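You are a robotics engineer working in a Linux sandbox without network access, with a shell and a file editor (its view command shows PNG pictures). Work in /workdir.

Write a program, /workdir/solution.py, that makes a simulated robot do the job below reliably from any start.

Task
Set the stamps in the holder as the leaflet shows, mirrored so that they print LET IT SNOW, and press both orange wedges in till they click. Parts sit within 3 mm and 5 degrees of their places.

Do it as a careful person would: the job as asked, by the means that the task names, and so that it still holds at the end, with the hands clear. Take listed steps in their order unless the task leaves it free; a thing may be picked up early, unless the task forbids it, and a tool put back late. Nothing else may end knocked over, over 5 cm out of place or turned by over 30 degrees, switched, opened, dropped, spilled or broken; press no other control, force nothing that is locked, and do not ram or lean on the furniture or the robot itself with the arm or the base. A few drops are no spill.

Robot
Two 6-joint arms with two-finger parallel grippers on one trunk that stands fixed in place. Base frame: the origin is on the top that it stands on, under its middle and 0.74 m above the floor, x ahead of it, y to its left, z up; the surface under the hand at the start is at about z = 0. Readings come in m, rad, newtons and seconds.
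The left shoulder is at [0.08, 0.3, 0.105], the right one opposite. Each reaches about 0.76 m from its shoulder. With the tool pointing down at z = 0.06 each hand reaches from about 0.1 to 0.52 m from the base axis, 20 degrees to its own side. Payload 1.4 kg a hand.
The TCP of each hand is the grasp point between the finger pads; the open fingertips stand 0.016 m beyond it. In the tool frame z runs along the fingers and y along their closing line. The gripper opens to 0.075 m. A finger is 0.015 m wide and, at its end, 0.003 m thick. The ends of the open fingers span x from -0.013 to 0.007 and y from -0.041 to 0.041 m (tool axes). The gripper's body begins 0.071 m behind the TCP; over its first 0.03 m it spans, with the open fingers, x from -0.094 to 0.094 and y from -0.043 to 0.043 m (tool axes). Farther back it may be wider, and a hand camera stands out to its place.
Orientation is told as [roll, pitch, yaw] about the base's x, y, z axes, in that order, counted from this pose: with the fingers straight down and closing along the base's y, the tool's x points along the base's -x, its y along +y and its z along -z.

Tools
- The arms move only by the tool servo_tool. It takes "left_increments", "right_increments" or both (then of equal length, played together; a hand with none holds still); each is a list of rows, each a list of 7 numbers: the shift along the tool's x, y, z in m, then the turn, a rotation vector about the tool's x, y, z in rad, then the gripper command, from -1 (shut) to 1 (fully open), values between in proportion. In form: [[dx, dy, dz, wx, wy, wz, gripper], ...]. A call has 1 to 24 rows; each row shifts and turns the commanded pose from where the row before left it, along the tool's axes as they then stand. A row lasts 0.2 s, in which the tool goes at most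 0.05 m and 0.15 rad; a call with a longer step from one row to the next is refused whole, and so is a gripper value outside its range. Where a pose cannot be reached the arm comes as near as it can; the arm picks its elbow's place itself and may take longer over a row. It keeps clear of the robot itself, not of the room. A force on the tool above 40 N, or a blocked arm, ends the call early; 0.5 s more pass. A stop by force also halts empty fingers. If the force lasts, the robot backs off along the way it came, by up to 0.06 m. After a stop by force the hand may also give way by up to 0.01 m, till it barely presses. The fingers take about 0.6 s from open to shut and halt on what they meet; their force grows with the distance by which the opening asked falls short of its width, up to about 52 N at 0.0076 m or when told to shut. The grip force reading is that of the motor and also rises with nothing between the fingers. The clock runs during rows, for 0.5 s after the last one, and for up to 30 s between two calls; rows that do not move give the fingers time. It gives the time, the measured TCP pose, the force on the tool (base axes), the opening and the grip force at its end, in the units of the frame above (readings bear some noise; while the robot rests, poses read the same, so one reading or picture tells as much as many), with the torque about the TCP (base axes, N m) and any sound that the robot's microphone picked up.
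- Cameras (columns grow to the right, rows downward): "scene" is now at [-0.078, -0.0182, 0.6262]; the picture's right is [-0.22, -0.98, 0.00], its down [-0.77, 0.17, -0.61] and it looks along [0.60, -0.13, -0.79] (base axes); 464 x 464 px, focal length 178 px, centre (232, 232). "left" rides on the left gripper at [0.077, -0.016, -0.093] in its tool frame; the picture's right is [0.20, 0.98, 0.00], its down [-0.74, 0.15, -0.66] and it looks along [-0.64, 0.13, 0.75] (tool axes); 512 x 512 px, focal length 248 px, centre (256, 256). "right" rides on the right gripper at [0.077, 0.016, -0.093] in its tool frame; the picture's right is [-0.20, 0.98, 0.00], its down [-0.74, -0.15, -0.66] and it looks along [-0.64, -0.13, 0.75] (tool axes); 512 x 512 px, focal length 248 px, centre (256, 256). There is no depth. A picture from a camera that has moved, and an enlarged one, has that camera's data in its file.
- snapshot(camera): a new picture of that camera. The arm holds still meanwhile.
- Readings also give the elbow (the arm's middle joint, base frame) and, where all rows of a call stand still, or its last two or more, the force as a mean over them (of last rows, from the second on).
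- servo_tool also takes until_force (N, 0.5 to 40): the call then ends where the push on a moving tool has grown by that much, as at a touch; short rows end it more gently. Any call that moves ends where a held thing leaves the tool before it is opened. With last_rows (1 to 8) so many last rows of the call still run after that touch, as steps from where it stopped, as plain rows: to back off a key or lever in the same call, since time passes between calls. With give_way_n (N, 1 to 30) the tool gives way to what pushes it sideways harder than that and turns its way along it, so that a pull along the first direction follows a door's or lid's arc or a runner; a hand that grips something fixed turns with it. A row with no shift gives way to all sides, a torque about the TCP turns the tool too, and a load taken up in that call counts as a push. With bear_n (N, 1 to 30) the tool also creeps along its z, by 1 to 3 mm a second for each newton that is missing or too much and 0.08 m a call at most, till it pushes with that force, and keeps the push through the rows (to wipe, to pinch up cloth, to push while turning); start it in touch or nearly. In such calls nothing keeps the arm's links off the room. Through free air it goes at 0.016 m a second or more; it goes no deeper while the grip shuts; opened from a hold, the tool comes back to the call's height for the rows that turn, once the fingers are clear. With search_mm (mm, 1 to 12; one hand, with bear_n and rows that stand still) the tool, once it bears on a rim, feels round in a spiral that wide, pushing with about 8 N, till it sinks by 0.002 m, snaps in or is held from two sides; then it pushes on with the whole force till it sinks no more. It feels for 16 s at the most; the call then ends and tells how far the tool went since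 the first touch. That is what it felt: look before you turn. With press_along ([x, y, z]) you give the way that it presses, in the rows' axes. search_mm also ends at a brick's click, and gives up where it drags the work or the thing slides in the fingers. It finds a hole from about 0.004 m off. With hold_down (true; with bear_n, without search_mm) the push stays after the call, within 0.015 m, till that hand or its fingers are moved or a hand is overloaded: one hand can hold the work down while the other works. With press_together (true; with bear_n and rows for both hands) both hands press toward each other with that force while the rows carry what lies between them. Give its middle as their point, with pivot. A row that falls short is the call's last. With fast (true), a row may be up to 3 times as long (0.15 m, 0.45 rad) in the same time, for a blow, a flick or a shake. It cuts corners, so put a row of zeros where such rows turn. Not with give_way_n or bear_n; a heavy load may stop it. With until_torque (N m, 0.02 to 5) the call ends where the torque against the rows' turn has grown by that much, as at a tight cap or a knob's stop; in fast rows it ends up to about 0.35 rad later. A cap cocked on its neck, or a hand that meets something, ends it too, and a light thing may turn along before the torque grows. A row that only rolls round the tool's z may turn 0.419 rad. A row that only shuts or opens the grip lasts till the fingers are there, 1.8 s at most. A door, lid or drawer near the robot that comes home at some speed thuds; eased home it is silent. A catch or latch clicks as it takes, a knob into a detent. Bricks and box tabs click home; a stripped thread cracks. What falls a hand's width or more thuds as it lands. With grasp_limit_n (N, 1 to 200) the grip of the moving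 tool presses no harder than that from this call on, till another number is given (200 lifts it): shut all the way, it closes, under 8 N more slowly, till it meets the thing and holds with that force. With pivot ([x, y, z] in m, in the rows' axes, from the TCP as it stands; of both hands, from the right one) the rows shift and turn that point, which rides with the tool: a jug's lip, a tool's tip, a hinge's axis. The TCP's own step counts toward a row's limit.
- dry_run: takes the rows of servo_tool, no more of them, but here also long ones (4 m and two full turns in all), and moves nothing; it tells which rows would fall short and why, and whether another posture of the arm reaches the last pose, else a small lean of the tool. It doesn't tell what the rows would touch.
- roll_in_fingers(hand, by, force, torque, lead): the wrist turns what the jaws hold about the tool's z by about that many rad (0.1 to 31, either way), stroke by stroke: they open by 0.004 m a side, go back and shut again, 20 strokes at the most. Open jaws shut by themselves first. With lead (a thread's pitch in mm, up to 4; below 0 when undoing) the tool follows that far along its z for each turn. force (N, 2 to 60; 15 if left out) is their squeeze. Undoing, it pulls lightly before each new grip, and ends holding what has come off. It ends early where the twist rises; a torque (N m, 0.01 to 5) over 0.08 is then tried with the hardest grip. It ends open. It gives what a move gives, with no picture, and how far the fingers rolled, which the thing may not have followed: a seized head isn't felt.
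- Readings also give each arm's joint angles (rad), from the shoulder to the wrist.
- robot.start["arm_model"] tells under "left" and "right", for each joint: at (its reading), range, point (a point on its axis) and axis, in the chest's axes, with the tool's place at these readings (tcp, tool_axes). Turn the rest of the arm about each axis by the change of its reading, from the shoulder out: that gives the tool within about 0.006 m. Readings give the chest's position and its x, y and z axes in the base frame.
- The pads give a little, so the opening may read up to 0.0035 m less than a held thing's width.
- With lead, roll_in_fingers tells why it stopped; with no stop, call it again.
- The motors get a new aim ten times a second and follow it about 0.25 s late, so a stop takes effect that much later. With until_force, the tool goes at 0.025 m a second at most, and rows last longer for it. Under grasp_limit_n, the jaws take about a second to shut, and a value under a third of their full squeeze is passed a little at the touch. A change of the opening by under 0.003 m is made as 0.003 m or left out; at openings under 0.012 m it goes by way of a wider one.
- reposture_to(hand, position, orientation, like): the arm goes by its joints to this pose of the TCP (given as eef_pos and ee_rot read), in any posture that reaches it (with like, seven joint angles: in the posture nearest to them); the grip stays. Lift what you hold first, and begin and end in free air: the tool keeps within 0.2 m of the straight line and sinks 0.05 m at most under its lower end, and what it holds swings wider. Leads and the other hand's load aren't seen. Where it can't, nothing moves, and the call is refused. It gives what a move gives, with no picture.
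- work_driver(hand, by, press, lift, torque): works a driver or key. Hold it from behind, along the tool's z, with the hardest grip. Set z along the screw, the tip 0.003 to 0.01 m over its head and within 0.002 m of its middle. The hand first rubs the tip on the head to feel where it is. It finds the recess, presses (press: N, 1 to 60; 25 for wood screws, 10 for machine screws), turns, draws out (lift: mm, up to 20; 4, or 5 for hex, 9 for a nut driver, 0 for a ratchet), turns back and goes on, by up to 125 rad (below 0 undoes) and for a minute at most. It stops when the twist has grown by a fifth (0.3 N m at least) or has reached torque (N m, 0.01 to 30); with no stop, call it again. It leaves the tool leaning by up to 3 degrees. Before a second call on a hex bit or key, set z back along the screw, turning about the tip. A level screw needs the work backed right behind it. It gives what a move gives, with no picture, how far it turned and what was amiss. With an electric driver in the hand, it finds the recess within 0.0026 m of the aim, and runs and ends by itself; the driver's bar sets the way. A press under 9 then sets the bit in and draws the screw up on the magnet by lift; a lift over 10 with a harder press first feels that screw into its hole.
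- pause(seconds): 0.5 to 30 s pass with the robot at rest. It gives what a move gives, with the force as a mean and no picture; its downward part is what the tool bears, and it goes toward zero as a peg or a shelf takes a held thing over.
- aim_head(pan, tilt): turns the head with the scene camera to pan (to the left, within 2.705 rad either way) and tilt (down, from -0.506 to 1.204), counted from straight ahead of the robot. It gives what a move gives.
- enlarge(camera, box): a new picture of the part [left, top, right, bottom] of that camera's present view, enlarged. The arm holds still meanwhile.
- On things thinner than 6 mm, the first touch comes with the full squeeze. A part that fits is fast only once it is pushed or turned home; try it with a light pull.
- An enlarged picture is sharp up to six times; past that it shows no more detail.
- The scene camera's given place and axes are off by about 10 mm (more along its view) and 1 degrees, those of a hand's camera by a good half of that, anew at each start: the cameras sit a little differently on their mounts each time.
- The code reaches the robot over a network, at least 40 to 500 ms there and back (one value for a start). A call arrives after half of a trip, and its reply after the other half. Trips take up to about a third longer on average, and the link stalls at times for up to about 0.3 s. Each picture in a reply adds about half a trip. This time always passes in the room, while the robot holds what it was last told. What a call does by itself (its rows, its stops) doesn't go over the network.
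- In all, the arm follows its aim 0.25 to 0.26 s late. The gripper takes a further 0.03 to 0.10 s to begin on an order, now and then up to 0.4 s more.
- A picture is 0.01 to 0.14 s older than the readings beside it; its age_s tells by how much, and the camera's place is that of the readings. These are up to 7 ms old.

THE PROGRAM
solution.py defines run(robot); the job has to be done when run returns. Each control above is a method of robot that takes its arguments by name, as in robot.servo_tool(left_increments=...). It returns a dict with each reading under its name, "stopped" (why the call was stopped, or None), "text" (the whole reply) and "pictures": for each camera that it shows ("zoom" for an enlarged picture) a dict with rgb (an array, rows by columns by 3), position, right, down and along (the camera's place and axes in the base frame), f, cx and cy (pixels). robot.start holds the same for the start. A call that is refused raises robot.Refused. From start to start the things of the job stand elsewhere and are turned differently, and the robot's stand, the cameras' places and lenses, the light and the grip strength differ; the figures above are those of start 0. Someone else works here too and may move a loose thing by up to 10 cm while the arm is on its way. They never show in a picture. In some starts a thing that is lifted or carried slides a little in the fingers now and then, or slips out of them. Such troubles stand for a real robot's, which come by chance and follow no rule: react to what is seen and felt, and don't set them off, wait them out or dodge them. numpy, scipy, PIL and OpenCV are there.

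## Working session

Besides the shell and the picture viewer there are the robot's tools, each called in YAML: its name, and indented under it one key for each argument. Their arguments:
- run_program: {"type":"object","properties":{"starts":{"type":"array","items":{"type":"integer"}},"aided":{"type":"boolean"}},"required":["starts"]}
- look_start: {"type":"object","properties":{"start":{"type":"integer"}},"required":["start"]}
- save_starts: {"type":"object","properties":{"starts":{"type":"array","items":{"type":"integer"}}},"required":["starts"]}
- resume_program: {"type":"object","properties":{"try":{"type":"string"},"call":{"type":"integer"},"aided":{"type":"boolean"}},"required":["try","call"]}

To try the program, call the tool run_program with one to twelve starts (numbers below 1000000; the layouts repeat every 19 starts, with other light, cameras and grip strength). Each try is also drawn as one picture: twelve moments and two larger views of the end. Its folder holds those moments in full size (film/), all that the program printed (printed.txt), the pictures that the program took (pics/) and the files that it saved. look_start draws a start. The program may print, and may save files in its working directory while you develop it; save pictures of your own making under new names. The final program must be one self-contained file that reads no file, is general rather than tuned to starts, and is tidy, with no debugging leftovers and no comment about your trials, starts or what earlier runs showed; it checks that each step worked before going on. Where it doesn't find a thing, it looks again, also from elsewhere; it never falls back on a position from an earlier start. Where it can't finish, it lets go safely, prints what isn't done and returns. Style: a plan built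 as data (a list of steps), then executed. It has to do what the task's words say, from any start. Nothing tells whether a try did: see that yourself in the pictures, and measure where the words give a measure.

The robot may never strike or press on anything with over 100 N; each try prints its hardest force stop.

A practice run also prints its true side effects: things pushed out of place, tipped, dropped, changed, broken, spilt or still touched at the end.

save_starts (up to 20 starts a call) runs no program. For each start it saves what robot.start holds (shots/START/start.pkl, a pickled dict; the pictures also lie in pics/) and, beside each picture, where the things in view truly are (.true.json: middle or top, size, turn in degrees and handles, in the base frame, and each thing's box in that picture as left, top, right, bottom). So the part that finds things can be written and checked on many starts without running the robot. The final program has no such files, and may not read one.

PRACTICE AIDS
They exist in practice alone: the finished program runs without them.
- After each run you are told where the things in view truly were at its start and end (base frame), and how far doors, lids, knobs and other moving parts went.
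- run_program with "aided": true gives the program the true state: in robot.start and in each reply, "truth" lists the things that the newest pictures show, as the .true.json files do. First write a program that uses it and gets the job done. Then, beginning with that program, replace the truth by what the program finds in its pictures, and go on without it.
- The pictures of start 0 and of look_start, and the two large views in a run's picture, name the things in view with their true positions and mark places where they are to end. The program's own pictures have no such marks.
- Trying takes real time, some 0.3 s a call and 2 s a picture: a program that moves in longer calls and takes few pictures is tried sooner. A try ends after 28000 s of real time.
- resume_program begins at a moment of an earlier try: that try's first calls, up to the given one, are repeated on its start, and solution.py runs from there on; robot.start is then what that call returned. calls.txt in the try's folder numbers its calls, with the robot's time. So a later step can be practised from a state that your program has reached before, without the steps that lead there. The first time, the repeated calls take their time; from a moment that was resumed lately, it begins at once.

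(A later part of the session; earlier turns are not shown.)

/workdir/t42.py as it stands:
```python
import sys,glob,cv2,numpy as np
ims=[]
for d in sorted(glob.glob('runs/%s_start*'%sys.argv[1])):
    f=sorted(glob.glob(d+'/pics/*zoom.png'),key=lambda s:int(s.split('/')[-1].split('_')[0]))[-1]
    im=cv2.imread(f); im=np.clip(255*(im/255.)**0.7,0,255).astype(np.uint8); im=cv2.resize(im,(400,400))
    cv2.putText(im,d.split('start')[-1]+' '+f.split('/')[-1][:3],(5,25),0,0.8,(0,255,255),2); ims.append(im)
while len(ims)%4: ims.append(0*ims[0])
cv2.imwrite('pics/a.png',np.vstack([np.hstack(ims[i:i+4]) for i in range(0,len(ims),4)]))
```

run_program:
  starts: [500,501,502,503,504,505,506,507,508,509,510,511]

```text
start 500: the program ran to its end; ended at 858 s after 499 calls; force stops 0; side effects: none; picture: runs/031_start500/film.png
truly, at the start (base frame, m): letter l stamp middle [0.447, -0.098, 0.021], turned 9.0 degrees; letter e stamp middle [0.07, -0.496, 0.013], turned 148.0 degrees; letter t stamp middle [0.344, -0.625, 0.021], turned 67.0 degrees; snowflake peg stamp middle [0.193, -0.002, 0.021], turned 100.0 degrees; letter i stamp middle [0.156, -0.382, 0.013], turned -19.0 degrees; letter t stamp middle [0.472, -0.316, 0.021], turned 2.0 degrees; snowflake peg stamp middle [0.215, -0.427, 0.021], turned -55.0 degrees; letter s stamp middle [0.375, -0.039, 0.021], turned 120.0 degrees; letter n stamp middle [0.369, -0.576, 0.021], turned -65.0 degrees; letter o stamp middle [0.262, -0.091, 0.021], turned -160.0 degrees; letter w stamp middle [0.413, -0.461, 0.021], turned -145.0 degrees; snowflake peg stamp middle [0.148, -0.498, 0.012], turned 113.0 degrees; locking wedge middle [0.354, -0.151, 0.017], turned -107.0 degrees; locking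 wedge middle [0.432, -0.162, 0.017], turned -7.0 degrees; snowflake t-shirt middle [0.283, 0.179, 0.032], its own corners (two of the hem, then the upper outer ends) [[0.204, 0.175, 0.001], [0.276, 0.183, 0.001], [0.332, 0.081, 0.001], [0.228, 0.256, 0.001]], the middle of its top edge [0.367, 0.156, 0.005], 20% lying open; stamp holder middle [0.305, -0.32, 0.018], turned -90.0 degrees
truly, at the end (base frame, m): letter l stamp middle [0.328, -0.39, 0.03], turned -90.0 degrees; letter e stamp middle [0.328, -0.366, 0.03], turned -90.0 degrees; letter t stamp middle [0.328, -0.27, 0.03], turned -90.0 degrees; snowflake peg stamp middle [0.282, -0.39, 0.03], turned 90.0 degrees; letter i stamp middle [0.328, -0.294, 0.03], turned 90.0 degrees; letter t stamp middle [0.328, -0.342, 0.03], turned -90.0 degrees; snowflake peg stamp middle [0.328, -0.318, 0.03], turned 90.0 degrees; letter s stamp middle [0.282, -0.366, 0.03], turned -90.0 degrees; letter n stamp middle [0.281, -0.342, 0.03], turned 90.0 degrees; letter o stamp middle [0.282, -0.318, 0.03], turned -90.0 degrees; letter w stamp middle [0.282, -0.294, 0.03], turned -90.0 degrees; snowflake peg stamp middle [0.282, -0.27, 0.03], turned 90.0 degrees; locking wedge middle [0.328, -0.248, 0.029], turned -89.0 degrees; locking wedge middle [0.282, -0.248, 0.029], turned 90.0 degrees
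Trying again: the part slipped out.
Done: both rows are set and both wedges have clicked.

start 501: the program ran to its end; ended at 931 s after 521 calls; force stops 0; side effects: none; picture: runs/031_start501/film.png
truly, at the start (base frame, m): letter l stamp middle [0.363, 0.058, 0.021], turned -21.0 degrees; letter e stamp middle [0.279, -0.354, 0.021], turned -159.0 degrees; letter t stamp middle [0.398, -0.554, 0.021], turned -27.0 degrees; snowflake peg stamp middle [0.289, -0.074, 0.021], turned 111.0 degrees; letter i stamp middle [0.151, -0.422, 0.012], turned -62.0 degrees; letter t stamp middle [0.334, -0.067, 0.021], turned 138.0 degrees; snowflake peg stamp middle [0.203, 0.067, 0.021], turned -39.0 degrees; letter s stamp middle [0.409, 0.013, 0.021], turned 115.0 degrees; letter n stamp middle [0.359, -0.491, 0.021], turned -107.0 degrees; letter o stamp middle [0.243, 0.009, 0.021], turned 93.0 degrees; letter w stamp middle [0.412, -0.429, 0.021], turned 62.0 degrees; snowflake peg stamp middle [0.181, -0.356, 0.021], turned -139.0 degrees; locking wedge middle [0.379, -0.191, 0.017], turned -16.0 degrees; locking wedge middle [0.405, -0.357, 0.017], turned -26.0 degrees; snowflake t-shirt middle [0.283, 0.279, 0.032], its own corners (two of the hem, then the upper outer ends) [[0.204, 0.275, 0.001], [0.276, 0.283, 0.001], [0.332, 0.181, 0.001], [0.228, 0.356, 0.001]], the middle of its top edge [0.367, 0.256, 0.005], 20% lying open; stamp holder middle [0.305, -0.22, 0.018], turned -90.0 degrees
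truly, at the end (base frame, m): letter l stamp middle [0.328, -0.29, 0.03], turned -90.0 degrees; letter e stamp middle [0.328, -0.266, 0.03], turned -90.0 degrees; letter t stamp middle [0.328, -0.169, 0.03], turned -90.0 degrees; snowflake peg stamp middle [0.328, -0.218, 0.03], turned 90.0 degrees; letter i stamp middle [0.328, -0.194, 0.03], turned -90.0 degrees; letter t stamp middle [0.328, -0.242, 0.03], turned -90.0 degrees; snowflake peg stamp middle [0.282, -0.17, 0.03], turned -90.0 degrees; letter s stamp middle [0.282, -0.266, 0.03], turned -90.0 degrees; letter n stamp middle [0.282, -0.242, 0.03], turned 90.0 degrees; letter o stamp middle [0.282, -0.218, 0.03], turned 90.0 degrees; letter w stamp middle [0.282, -0.194, 0.03], turned -90.0 degrees; snowflake peg stamp middle [0.282, -0.29, 0.03], turned -90.0 degrees; locking wedge middle [0.328, -0.147, 0.029], turned -90.0 degrees; locking wedge middle [0.282, -0.147, 0.029], turned -90.0 degrees
Done: both rows are set and both wedges have clicked.

start 502: the program ran to its end; ended at 897 s after 472 calls; force stops 0; side effects: none; picture: runs/031_start502/film.png
truly, at the start (base frame, m): letter l stamp middle [0.278, -0.018, 0.021], turned -90.0 degrees; letter e stamp middle [0.153, -0.35, 0.021], turned 114.0 degrees; letter t stamp middle [0.273, -0.326, 0.021], turned 153.0 degrees; snowflake peg stamp middle [0.214, 0.005, 0.021], turned 179.0 degrees; letter i stamp middle [0.155, -0.417, 0.021], turned -81.0 degrees; letter t stamp middle [0.297, 0.027, 0.021], turned -84.0 degrees; snowflake peg stamp middle [0.208, 0.081, 0.021], turned -163.0 degrees; letter s stamp middle [0.311, 0.122, 0.021], turned 30.0 degrees; letter n stamp middle [0.34, -0.463,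 0.021], turned 67.0 degrees; letter o stamp middle [0.143, 0.102, 0.021], turned -147.0 degrees; letter w stamp middle [0.337, -0.294, 0.021], turned 165.0 degrees; snowflake peg stamp middle [0.223, -0.413, 0.021], turned 73.0 degrees; locking wedge middle [0.365, -0.174, 0.017], turned 136.0 degrees; locking wedge middle [0.388, -0.305, 0.017], turned -28.0 degrees; snowflake t-shirt middle [0.233, 0.329, 0.032], its own corners (two of the hem, then the upper outer ends) [[0.154, 0.325, 0.001], [0.226, 0.333, 0.001], [0.282, 0.231, 0.001], [0.178, 0.406, 0.001]], the middle of its top edge [0.317, 0.306, 0.005], 20% lying open; stamp holder middle [0.255, -0.17, 0.018], turned -90.0 degrees
truly, at the end (base frame, m): letter l stamp middle [0.278, -0.24, 0.03], turned -90.0 degrees; letter e stamp middle [0.278, -0.216, 0.03], turned -90.0 degrees; letter t stamp middle [0.278, -0.192, 0.03], turned -90.0 degrees; snowflake peg stamp middle [0.278, -0.168, 0.03], turned 90.0 degrees; letter i stamp middle [0.278, -0.144, 0.03], turned 90.0 degrees; letter t stamp middle [0.278, -0.12, 0.03], turned -90.0 degrees; snowflake peg stamp middle [0.232, -0.12, 0.03], turned -90.0 degrees; letter s stamp middle [0.232, -0.216, 0.03], turned -90.0 degrees; letter n stamp middle [0.233, -0.192, 0.03], turned -90.0 degrees; letter o stamp middle [0.232, -0.168, 0.03], turned -90.0 degrees; letter w stamp middle [0.232, -0.144, 0.03], turned -90.0 degrees; snowflake peg stamp middle [0.232, -0.24, 0.03], turned -90.0 degrees; locking wedge middle [0.278, -0.098, 0.029], turned -91.0 degrees; locking wedge middle [0.232, -0.097, 0.029], turned 91.0 degrees
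Done: both rows are set and both wedges have clicked.

start 503: the program ran to its end; ended at 924 s after 552 calls; force stops 0; side effects: none; picture: runs/031_start503/film.png
truly, at the start (base frame, m): letter l stamp middle [0.308, 0.108, 0.021], turned 62.0 degrees; letter e stamp middle [0.23, -0.254, 0.021], turned 53.0 degrees; letter t stamp middle [0.307, -0.418, 0.021], turned -174.0 degrees; snowflake peg stamp middle [0.136, 0.057, 0.013], turned -168.0 degrees; letter i stamp middle [0.229, -0.204, 0.021], turned 175.0 degrees; letter t stamp middle [0.461, -0.149, 0.021], turned 73.0 degrees; snowflake peg stamp middle [0.215, 0.169, 0.021], turned -176.0 degrees; letter s stamp middle [0.397, 0.179, 0.021], turned 135.0 degrees; letter n stamp middle [0.451, -0.365, 0.021], turned -180.0 degrees; letter o stamp middle [0.191, 0.051, 0.021], turned 101.0 degrees; letter w stamp middle [0.401, -0.211, 0.021], turned 16.0 degrees; locking wedge middle [0.454, -0.265, 0.017], turned -66.0 degrees; locking wedge middle [0.419, -0.013, 0.017], turned 32.0 degrees; snowflake t-shirt middle [0.283, 0.379, 0.032], its own corners (two of the hem, then the upper outer ends) [[0.204, 0.375, 0.001], [0.276, 0.383, 0.001], [0.332, 0.281, 0.001], [0.228, 0.456, 0.001]], the middle of its top edge [0.367, 0.356, 0.005], 20% lying open; green project board middle [0.345, -0.12, 0.004], turned -90.0 degrees; stamp holder middle [0.305, -0.12, 0.018], turned -90.0 degrees
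truly, at the end (base frame, m): letter l stamp middle [0.328, -0.19, 0.03], turned -90.0 degrees; letter e stamp middle [0.328, -0.166, 0.03], turned -90.0 degrees; letter t stamp middle [0.328, -0.069, 0.03], turned -90.0 degrees; snowflake peg stamp middle [0.328, -0.118, 0.03], turned 90.0 degrees; letter i stamp middle [0.328, -0.093, 0.03], turned -90.0 degrees; letter t stamp middle [0.328, -0.142, 0.03], turned -90.0 degrees; snowflake peg stamp middle [0.282, -0.19, 0.03], turned 90.0 degrees; letter s stamp middle [0.282, -0.166, 0.03], turned -90.0 degrees; letter n stamp middle [0.282, -0.142, 0.03], turned -90.0 degrees; letter o stamp middle [0.282, -0.118, 0.03], turned 90.0 degrees; letter w stamp middle [0.282, -0.094, 0.03], turned -90.0 degrees; snowflake peg stamp middle [0.282, -0.07, 0.03], turned 90.0 degrees; locking wedge middle [0.282, -0.047, 0.029], turned 91.0 degrees; locking wedge middle [0.328, -0.047, 0.029], turned -90.0 degrees
Trying again: the part needs another grip.
Done: both rows are set and both wedges have clicked.

start 504: the program ran to its end; ended at 928 s after 550 calls; force stops 0; side effects: none; picture: runs/031_start504/film.png
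truly, at the start (base frame, m): letter l stamp middle [0.305, 0.133, 0.021], turned 26.0 degrees; letter e stamp middle [0.151, -0.222, 0.013], turned -85.0 degrees; letter t stamp middle [0.362, -0.406, 0.021], turned -96.0 degrees; snowflake peg stamp middle [0.298, 0.247, 0.021], turned -125.0 degrees; letter i stamp middle [0.159, -0.164, 0.017], turned 47.0 degrees; letter t stamp middle [0.443, 0.069, 0.021], turned 126.0 degrees; snowflake peg stamp middle [0.249, 0.17, 0.021], turned -6.0 degrees; letter s stamp middle [0.419, 0.184, 0.021], turned 161.0 degrees; letter n stamp middle [0.306, -0.323, 0.021], turned 117.0 degrees; letter o stamp middle [0.143, 0.11, 0.013], turned -159.0 degrees; letter w stamp middle [0.428, -0.25, 0.021], turned -13.0 degrees; snowflake peg stamp middle [0.248, -0.276, 0.021], turned -64.0 degrees; locking wedge middle [0.411, 0.001, 0.017], turned 40.0 degrees; locking wedge middle [0.363, -0.281, 0.017], turned 104.0 degrees; snowflake t-shirt middle [0.283, 0.429, 0.032], its own corners (two of the hem, then the upper outer ends) [[0.204, 0.425, 0.001], [0.276, 0.433, 0.001], [0.332, 0.331, 0.001], [0.228, 0.506, 0.001]], the middle of its top edge [0.367, 0.406, 0.005], 20% lying open; green project board middle [0.345, -0.07, 0.004], turned -90.0 degrees
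truly, at the end (base frame, m): letter l stamp middle [0.328, -0.14, 0.03], turned -90.0 degrees; letter e stamp middle [0.328, -0.116, 0.03], turned -90.0 degrees; letter t stamp middle [0.328, -0.02, 0.03], turned -90.0 degrees; snowflake peg stamp middle [0.281, -0.021, 0.03], turned 90.0 degrees; letter i stamp middle [0.328, -0.044, 0.03], turned 90.0 degrees; letter t stamp middle [0.328, -0.092, 0.03], turned -90.0 degrees; snowflake peg stamp middle [0.282, -0.141, 0.03], turned -90.0 degrees; letter s stamp middle [0.282, -0.117, 0.03], turned -90.0 degrees; letter n stamp middle [0.281, -0.093, 0.03], turned -90.0 degrees; letter o stamp middle [0.282, -0.069, 0.03], turned -90.0 degrees; letter w stamp middle [0.282, -0.045, 0.03], turned -90.0 degrees; snowflake peg stamp middle [0.328, -0.068, 0.03], turned -90.0 degrees; locking wedge middle [0.328, 0.002, 0.029], turned 90.0 degrees; locking wedge middle [0.282, 0.002, 0.029], turned -90.0 degrees
Done: both rows are set and both wedges have clicked.

start 505: the program ran to its end; ended at 1240 s after 600 calls; force stops 0; side effects: none; picture: runs/031_start505/film.png
truly, at the start (base frame, m): letter l stamp middle [0.375, 0.269, 0.021], turned -97.0 degrees; letter e stamp middle [0.11, -0.043, 0.017], turned -76.0 degrees; letter t stamp middle [0.322, -0.278, 0.021], turned 62.0 degrees; snowflake peg stamp middle [0.195, 0.344, 0.021], turned 9.0 degrees; letter i stamp middle [0.022, -0.151, 0.013], turned -1.0 degrees; letter t stamp middle [0.438, 0.16, 0.021], turned 127.0 degrees; snowflake peg stamp middle [0.241, 0.291, 0.021], turned -45.0 degrees; letter s stamp middle [0.319, 0.251, 0.021], turned 178.0 degrees; letter n stamp middle [0.398, -0.192, 0.021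], turned -178.0 degrees; letter o stamp middle [0.178, -0.1, 0.021], turned 7.0 degrees; letter w stamp middle [0.429, -0.092, 0.021], turned -167.0 degrees; snowflake peg stamp middle [0.144, -0.309, 0.021], turned 62.0 degrees; locking wedge middle [0.435, 0.046, 0.017], turned 12.0 degrees; locking wedge middle [0.349, 0.022, 0.017], turned -147.0 degrees; snowflake t-shirt middle [0.233, 0.529, 0.032], its own corners (two of the hem, then the upper outer ends) [[0.154, 0.525, 0.001], [0.226, 0.533, 0.001], [0.282, 0.431, 0.001], [0.178, 0.606, 0.001]], the middle of its top edge [0.317, 0.506, 0.005], 20% lying open; greeting leaflet middle [0.577, 0.044, 0.133], turned -92.0 degrees
truly, at the end (base frame, m): letter l stamp middle [0.278, -0.04, 0.03], turned -90.0 degrees; letter e stamp middle [0.278, -0.016, 0.03], turned -90.0 degrees; letter t stamp middle [0.278, 0.08, 0.03], turned -90.0 degrees; snowflake peg stamp middle [0.232, -0.04, 0.03], turned 90.0 degrees; letter i stamp middle [0.278, 0.056, 0.03], turned -90.0 degrees; letter t stamp middle [0.278, 0.008, 0.03], turned -90.0 degrees; snowflake peg stamp middle [0.278, 0.032, 0.03], turned -90.0 degrees; letter s stamp middle [0.232, -0.016, 0.03], turned -90.0 degrees; letter n stamp middle [0.232, 0.008, 0.03], turned -90.0 degrees; letter o stamp middle [0.232, 0.033, 0.03], turned 90.0 degrees; letter w stamp middle [0.232, 0.057, 0.03], turned -90.0 degrees; snowflake peg stamp middle [0.232, 0.081, 0.03], turned 90.0 degrees; locking wedge middle [0.232, 0.102, 0.029], turned 91.0 degrees; locking wedge middle [0.278, 0.102, 0.029], turned -90.0 degrees; snowflake t-shirt middle [0.233, 0.529, 0.032], its own corners (two of the hem, then the upper outer ends) [[0.154, 0.525, 0.001],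 [0.226, 0.533, 0.001], [0.282, 0.431, 0.001], [0.178, 0.606, 0.001]], the middle of its top edge [0.317, 0.506, 0.005], 20% lying open
Trying again: the part is not where it was.
Trying again: the part needs another grip.
Done: both rows are set and both wedges have clicked.

start 506: the program ran to its end; ended at 962 s after 583 calls; force stops 0; side effects: none; picture: runs/031_start506/film.png
truly, at the start (base frame, m): letter l stamp middle [0.321, 0.198, 0.021], turned -158.0 degrees; letter e stamp middle [0.203, -0.287, 0.021], turned -174.0 degrees; letter t stamp middle [0.32, -0.427, 0.021], turned -32.0 degrees; snowflake peg stamp middle [0.275, 0.135, 0.021], turned -140.0 degrees; letter t stamp middle [0.442, -0.111, 0.021], turned 32.0 degrees; snowflake peg stamp middle [0.268, 0.036, 0.021], turned 61.0 degrees; letter s stamp middle [0.37, 0.2, 0.021], turned -155.0 degrees; letter n stamp middle [0.386, -0.353, 0.021], turned -55.0 degrees; letter o stamp middle [0.144, 0.081, 0.012], turned -59.0 degrees; letter w stamp middle [0.387, -0.025, 0.021], turned 121.0 degrees; snowflake peg stamp middle [0.188, -0.19, 0.021], turned -20.0 degrees; locking wedge middle [0.465, -0.224, 0.017], turned 133.0 degrees; locking wedge middle [0.334, -0.28, 0.017], turned -96.0 degrees; snowflake t-shirt middle [0.283, 0.379, 0.032], its own corners (two of the hem, then the upper outer ends) [[0.204, 0.375, 0.001], [0.276, 0.383, 0.001], [0.332, 0.281, 0.001], [0.228, 0.456, 0.001]], the middle of its top edge [0.367, 0.356, 0.005], 20% lying open; green project board middle [0.345, -0.12, 0.004], turned -90.0 degrees; stamp holder middle [0.305, -0.12, 0.018], turned -90.0 degrees
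truly, at the end (base frame, m): letter l stamp middle [0.328, -0.19, 0.03], turned -90.0 degrees; letter e stamp middle [0.328, -0.166, 0.03], turned -90.0 degrees; letter t stamp middle [0.328, -0.07, 0.03], turned -89.0 degrees; snowflake peg stamp middle [0.282, -0.069, 0.03], turned -89.0 degrees; letter i stamp middle [0.328, -0.094, 0.03], turned 90.0 degrees; letter t stamp middle [0.328, -0.142, 0.03], turned -90.0 degrees; snowflake peg stamp middle [0.282, -0.19, 0.03], turned 90.0 degrees; letter s stamp middle [0.282, -0.166, 0.03], turned -90.0 degrees; letter n stamp middle [0.282, -0.142, 0.03], turned 90.0 degrees; letter o stamp middle [0.282, -0.118, 0.03], turned 90.0 degrees; letter w stamp middle [0.282, -0.093, 0.03], turned -90.0 degrees; snowflake peg stamp middle [0.328, -0.118, 0.03], turned -90.0 degrees; locking wedge middle [0.282, -0.047, 0.029], turned 90.0 degrees; locking wedge middle [0.328, -0.048, 0.029], turned 91.0 degrees; snowflake t-shirt middle [0.283, 0.379, 0.032], its own corners (two of the hem, then the upper outer ends) [[0.204, 0.375, 0.001], [0.276, 0.383, 0.001], [0.332, 0.281, 0.001], [0.228, 0.456, 0.001]], the middle of its top edge [0.367, 0.356, 0.005], 20% lying open
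Trying again: the part slipped out.
Done: both rows are set and both wedges have clicked.

start 507: the program ran to its end; ended at 832 s after 484 calls; force stops 0; side effects: none; picture: runs/031_start507/film.png
truly, at the start (base frame, m): letter l stamp middle [0.318, -0.05, 0.021], turned -147.0 degrees; letter t stamp middle [0.383, -0.523, 0.021], turned -155.0 degrees; snowflake peg stamp middle [0.252, -0.083, 0.021], turned 54.0 degrees; letter i stamp middle [0.181, -0.288, 0.021], turned 163.0 degrees; letter t stamp middle [0.482, -0.166, 0.021], turned 43.0 degrees; snowflake peg stamp middle [0.158, 0.067, 0.017], turned -55.0 degrees; letter s stamp middle [0.415, 0.008, 0.021], turned -88.0 degrees; letter o stamp middle [0.192, -0.346, 0.021], turned 125.0 degrees; letter w stamp middle [0.393, -0.373, 0.021], turned 3.0 degrees; snowflake peg stamp middle [0.273, -0.36, 0.021], turned 149.0 degrees; locking wedge middle [0.421, -0.293, 0.017], turned -13.0 degrees; locking wedge middle [0.458, -0.215, 0.017], turned -14.0 degrees; snowflake t-shirt middle [0.283, 0.28, 0.032], its own corners (two of the hem, then the upper outer ends) [[0.204, 0.275, 0.001], [0.276, 0.283, 0.001], [0.332, 0.181, 0.001], [0.228, 0.356, 0.001]], the middle of its top edge [0.367, 0.256, 0.005], 20% lying open; green project board middle [0.345, -0.22, 0.004], turned -90.0 degrees; stamp holder middle [0.305, -0.22, 0.018], turned -90.0 degrees; greeting leaflet middle [0.627, -0.219, 0.133], turned -90.0 degrees
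truly, at the end (base frame, m): letter l stamp middle [0.328, -0.29, 0.03], turned -90.0 degrees; letter e stamp middle [0.328, -0.266, 0.03], turned -90.0 degrees; letter t stamp middle [0.328, -0.17, 0.03], turned -90.0 degrees; snowflake peg stamp middle [0.282, -0.29, 0.03], turned 90.0 degrees; letter i stamp middle [0.328, -0.194, 0.03], turned -90.0 degrees; letter t stamp middle [0.328, -0.242, 0.03], turned -90.0 degrees; snowflake peg stamp middle [0.282, -0.17, 0.03], turned -90.0 degrees; letter s stamp middle [0.282, -0.266, 0.03], turned -90.0 degrees; letter n stamp middle [0.282, -0.242, 0.03], turned -90.0 degrees; letter o stamp middle [0.282, -0.218, 0.03], turned -90.0 degrees; letter w stamp middle [0.282, -0.194, 0.03], turned -90.0 degrees; snowflake peg stamp middle [0.328, -0.218, 0.03], turned -90.0 degrees; locking wedge middle [0.328, -0.147, 0.029], turned -91.0 degrees; locking wedge middle [0.282, -0.147, 0.029], turned -91.0 degrees
Done: both rows are set and both wedges have clicked.

start 508: the program ran to its end; ended at 748 s after 463 calls; force stops 0; side effects: none; picture: runs/031_start508/film.png
truly, at the start (base frame, m): letter l stamp middle [0.278, -0.018, 0.021], turned -90.0 degrees; letter t stamp middle [0.382, -0.448, 0.021], turned 178.0 degrees; snowflake peg stamp middle [0.169, 0.103, 0.021], turned 53.0 degrees; letter t stamp middle [0.417, -0.109, 0.021], turned -127.0 degrees; snowflake peg stamp middle [0.08, 0.051, 0.013], turned 53.0 degrees; letter s stamp middle [0.344, 0.098, 0.021], turned -132.0 degrees; letter n stamp middle [0.401, -0.394, 0.021], turned 148.0 degrees; letter o stamp middle [0.16, 0.052, 0.021], turned -33.0 degrees; letter w stamp middle [0.364, -0.29,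 0.021], turned 137.0 degrees; snowflake peg stamp middle [0.234, -0.344, 0.021], turned 152.0 degrees; locking wedge middle [0.346, -0.106, 0.017], turned -101.0 degrees; locking wedge middle [0.318, -0.018, 0.017], turned -10.0 degrees; snowflake t-shirt middle [0.233, 0.329, 0.032], its own corners (two of the hem, then the upper outer ends) [[0.154, 0.325, 0.001], [0.226, 0.333, 0.001], [0.282, 0.231, 0.001], [0.178, 0.406, 0.001]], the middle of its top edge [0.317, 0.306, 0.005], 20% lying open; green project board middle [0.295, -0.17, 0.004], turned -90.0 degrees; greeting leaflet middle [0.57, -0.17, 0.133], turned -90.0 degrees; stamp holder middle [0.255, -0.17, 0.018], turned -90.0 degrees
truly, at the end (base frame, m): letter l stamp middle [0.278, -0.24, 0.03], turned -90.0 degrees; letter e stamp middle [0.278, -0.216, 0.03], turned -90.0 degrees; letter t stamp middle [0.278, -0.12, 0.03], turned -90.0 degrees; snowflake peg stamp middle [0.232, -0.12, 0.03], turned 90.0 degrees; letter i stamp middle [0.278, -0.144, 0.03], turned 90.0 degrees; letter t stamp middle [0.278, -0.192, 0.03], turned -90.0 degrees; snowflake peg stamp middle [0.232, -0.24, 0.03], turned 90.0 degrees; letter s stamp middle [0.232, -0.216, 0.03], turned -90.0 degrees; letter n stamp middle [0.232, -0.192, 0.03], turned -90.0 degrees; letter o stamp middle [0.232, -0.168, 0.03], turned -90.0 degrees; letter w stamp middle [0.232, -0.144, 0.03], turned -90.0 degrees; snowflake peg stamp middle [0.278, -0.168, 0.03], turned -90.0 degrees; locking wedge middle [0.278, -0.097, 0.029], turned -91.0 degrees; locking wedge middle [0.232, -0.097, 0.029], turned -91.0 degrees; snowflake t-shirt middle [0.233, 0.329, 0.032], its own corners (two of the hem, then the upper outer ends) [[0.154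, 0.325, 0.001], [0.226, 0.333, 0.001], [0.282, 0.231, 0.001], [0.178, 0.406, 0.001]], the middle of its top edge [0.317, 0.306, 0.005], 20% lying open
Done: both rows are set and both wedges have clicked.

start 509: the program ran to its end; ended at 1099 s after 592 calls; force stops 0; side effects: none; picture: runs/031_start509/film.png
truly, at the start (base frame, m): letter l stamp middle [0.328, 0.032, 0.021], turned -90.0 degrees; letter e stamp middle [0.124, -0.248, 0.013], turned 9.0 degrees; letter t stamp middle [0.395, -0.4, 0.021], turned 119.0 degrees; snowflake peg stamp middle [0.184, 0.109, 0.021], turned -69.0 degrees; letter i stamp middle [0.204, -0.183, 0.021], turned -142.0 degrees; letter t stamp middle [0.367, 0.099, 0.021], turned 4.0 degrees; snowflake peg stamp middle [0.278, 0.093, 0.021], turned 177.0 degrees; letter s stamp middle [0.407, 0.204, 0.021], turned -76.0 degrees; letter n stamp middle [0.453, -0.346, 0.021], turned -65.0 degrees; letter o stamp middle [0.177, 0.048, 0.021], turned 172.0 degrees; letter w stamp middle [0.392, -0.112, 0.021], turned 10.0 degrees; snowflake peg stamp middle [0.201, -0.456, 0.021], turned -44.0 degrees; locking wedge middle [0.488, -0.071, 0.017], turned -10.0 degrees; locking wedge middle [0.459, -0.218, 0.017], turned -26.0 degrees; snowflake t-shirt middle [0.283, 0.379, 0.032], its own corners (two of the hem, then the upper outer ends) [[0.204, 0.375, 0.001], [0.276, 0.383, 0.001], [0.332, 0.281, 0.001], [0.228, 0.456, 0.001]], the middle of its top edge [0.367, 0.356, 0.005], 20% lying open; green project board middle [0.345, -0.12, 0.004], turned -90.0 degrees
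truly, at the end (base frame, m): letter l stamp middle [0.328, -0.19, 0.03], turned -90.0 degrees; letter e stamp middle [0.328, -0.166, 0.03], turned -90.0 degrees; letter t stamp middle [0.328, -0.069, 0.03], turned -90.0 degrees; snowflake peg stamp middle [0.282, -0.19, 0.03], turned -90.0 degrees; letter i stamp middle [0.328, -0.093, 0.03], turned -89.0 degrees; letter t stamp middle [0.328, -0.142, 0.03], turned -90.0 degrees; snowflake peg stamp middle [0.328, -0.118, 0.03], turned 90.0 degrees; letter s stamp middle [0.282, -0.166, 0.03], turned -90.0 degrees; letter n stamp middle [0.282, -0.142, 0.03], turned 90.0 degrees; letter o stamp middle [0.283, -0.118, 0.03], turned -90.0 degrees; letter w stamp middle [0.282, -0.094, 0.03], turned -90.0 degrees; snowflake peg stamp middle [0.282, -0.07, 0.03], turned 90.0 degrees; locking wedge middle [0.282, -0.047, 0.029], turned -89.0 degrees; locking wedge middle [0.328, -0.047, 0.029], turned 91.0 degrees
Trying again: the part slipped out.
Done: both rows are set and both wedges have clicked.

start 510: the program ran to its end; ended at 1061 s after 569 calls; force stops 0; side effects: none; picture: runs/031_start510/film.png
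truly, at the start (base frame, m): letter l stamp middle [0.43, 0.104, 0.021], turned -8.0 degrees; letter e stamp middle [0.178, -0.298, 0.021], turned 111.0 degrees; letter t stamp middle [0.42, -0.412, 0.021], turned 162.0 degrees; snowflake peg stamp middle [0.232, 0.086, 0.021], turned -53.0 degrees; letter t stamp middle [0.486, 0.012, 0.021], turned -166.0 degrees; snowflake peg stamp middle [0.142, 0.189, 0.012], turned -91.0 degrees; letter s stamp middle [0.379, 0.171, 0.021], turned 121.0 degrees; letter n stamp middle [0.334, -0.449, 0.021], turned -129.0 degrees; letter o stamp middle [0.283, 0.014, 0.021], turned -131.0 degrees; letter w stamp middle [0.367, -0.283, 0.021], turned 18.0 degrees; snowflake peg stamp middle [0.163, -0.17, 0.018], turned 55.0 degrees; locking wedge middle [0.447, -0.277, 0.017], turned -126.0 degrees; locking wedge middle [0.501, -0.154, 0.017], turned 177.0 degrees; snowflake t-shirt middle [0.283, 0.379, 0.032], its own corners (two of the hem, then the upper outer ends) [[0.204, 0.375, 0.001], [0.276, 0.383, 0.001], [0.332, 0.281, 0.001], [0.228, 0.456, 0.001]], the middle of its top edge [0.367, 0.356, 0.005], 20% lying open; green project board middle [0.345, -0.12, 0.004], turned -90.0 degrees; stamp holder middle [0.305, -0.12, 0.018], turned -90.0 degrees
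truly, at the end (base frame, m): letter l stamp middle [0.328, -0.19, 0.03], turned -90.0 degrees; letter e stamp middle [0.328, -0.166, 0.03], turned -90.0 degrees; letter t stamp middle [0.328, -0.069, 0.03], turned -92.0 degrees; snowflake peg stamp middle [0.282, -0.19, 0.03], turned -90.0 degrees; letter i stamp middle [0.328, -0.094, 0.03], turned -90.0 degrees; letter t stamp middle [0.328, -0.142, 0.03], turned -90.0 degrees; snowflake peg stamp middle [0.282, -0.07, 0.03], turned 89.0 degrees; letter s stamp middle [0.282, -0.166, 0.03], turned -90.0 degrees; letter n stamp middle [0.282, -0.142, 0.03], turned 90.0 degrees; letter o stamp middle [0.282, -0.118, 0.03], turned -91.0 degrees; letter w stamp middle [0.282, -0.094, 0.03], turned -91.0 degrees; snowflake peg stamp middle [0.328, -0.118, 0.03], turned 90.0 degrees; locking wedge middle [0.282, -0.047, 0.029], turned -91.0 degrees; locking wedge middle [0.328, -0.048, 0.029], turned -91.0 degrees
Done: both rows are set and both wedges have clicked.

start 511: the program ran to its end; ended at 975 s after 589 calls; force stops 0; side effects: none; picture: runs/031_start511/film.png
truly, at the start (base frame, m): letter l stamp middle [0.351, 0.197, 0.021], turned -22.0 degrees; letter t stamp middle [0.336, -0.455, 0.021], turned 10.0 degrees; snowflake peg stamp middle [0.225, 0.146, 0.021], turned -178.0 degrees; letter t stamp middle [0.378, 0.013, 0.021], turned -178.0 degrees; snowflake peg stamp middle [0.149, 0.154, 0.012], turned -101.0 degrees; letter s stamp middle [0.43, 0.159, 0.021], turned -99.0 degrees; letter n stamp middle [0.394, -0.402, 0.021], turned 45.0 degrees; letter o stamp middle [0.179, -0.207, 0.021], turned -81.0 degrees; letter w stamp middle [0.433, -0.038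, 0.021], turned 178.0 degrees; snowflake peg stamp middle [0.186, -0.288, 0.021], turned -136.0 degrees; locking wedge middle [0.406, -0.212, 0.017], turned -3.0 degrees; locking wedge middle [0.382, 0.094, 0.017], turned 91.0 degrees; snowflake t-shirt middle [0.283, 0.379, 0.032], its own corners (two of the hem, then the upper outer ends) [[0.204, 0.375, 0.001], [0.276, 0.383, 0.001], [0.332, 0.281, 0.001], [0.228, 0.456, 0.001]], the middle of its top edge [0.367, 0.356, 0.005], 20% lying open; green project board middle [0.345, -0.12, 0.004], turned -90.0 degrees; stamp holder middle [0.305, -0.12, 0.018], turned -90.0 degrees; greeting leaflet middle [0.628, -0.053, 0.133], turned -90.0 degrees
truly, at the end (base frame, m): letter l stamp middle [0.328, -0.19, 0.03], turned -90.0 degrees; letter e stamp middle [0.328, -0.166, 0.03], turned -90.0 degrees; letter t stamp middle [0.328, -0.069, 0.03], turned -90.0 degrees; snowflake peg stamp middle [0.282, -0.19, 0.03], turned 90.0 degrees; letter i stamp middle [0.327, -0.093, 0.03], turned 90.0 degrees; letter t stamp middle [0.328, -0.142, 0.03], turned -90.0 degrees; snowflake peg stamp middle [0.282, -0.069, 0.03], turned 90.0 degrees; letter s stamp middle [0.282, -0.166, 0.03], turned -90.0 degrees; letter n stamp middle [0.282, -0.142, 0.03], turned 90.0 degrees; letter o stamp middle [0.282, -0.118, 0.03], turned -90.0 degrees; letter w stamp middle [0.282, -0.093, 0.03], turned -90.0 degrees; snowflake peg stamp middle [0.328, -0.118, 0.03], turned -90.0 degrees; locking wedge middle [0.328, -0.047, 0.029], turned -91.0 degrees; locking wedge middle [0.282, -0.048, 0.029], turned -90.0 degrees
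Done: both rows are set and both wedges have clicked.
```

```bash
cd /workdir && python3 t42.py 031 && md5sum solution.py runs/031_start505/solution.py
```

```text
ab69c675e5c2c9331d1c77c6c2c0b743  solution.py
ab69c675e5c2c9331d1c77c6c2c0b743  runs/031_start505/solution.py
```

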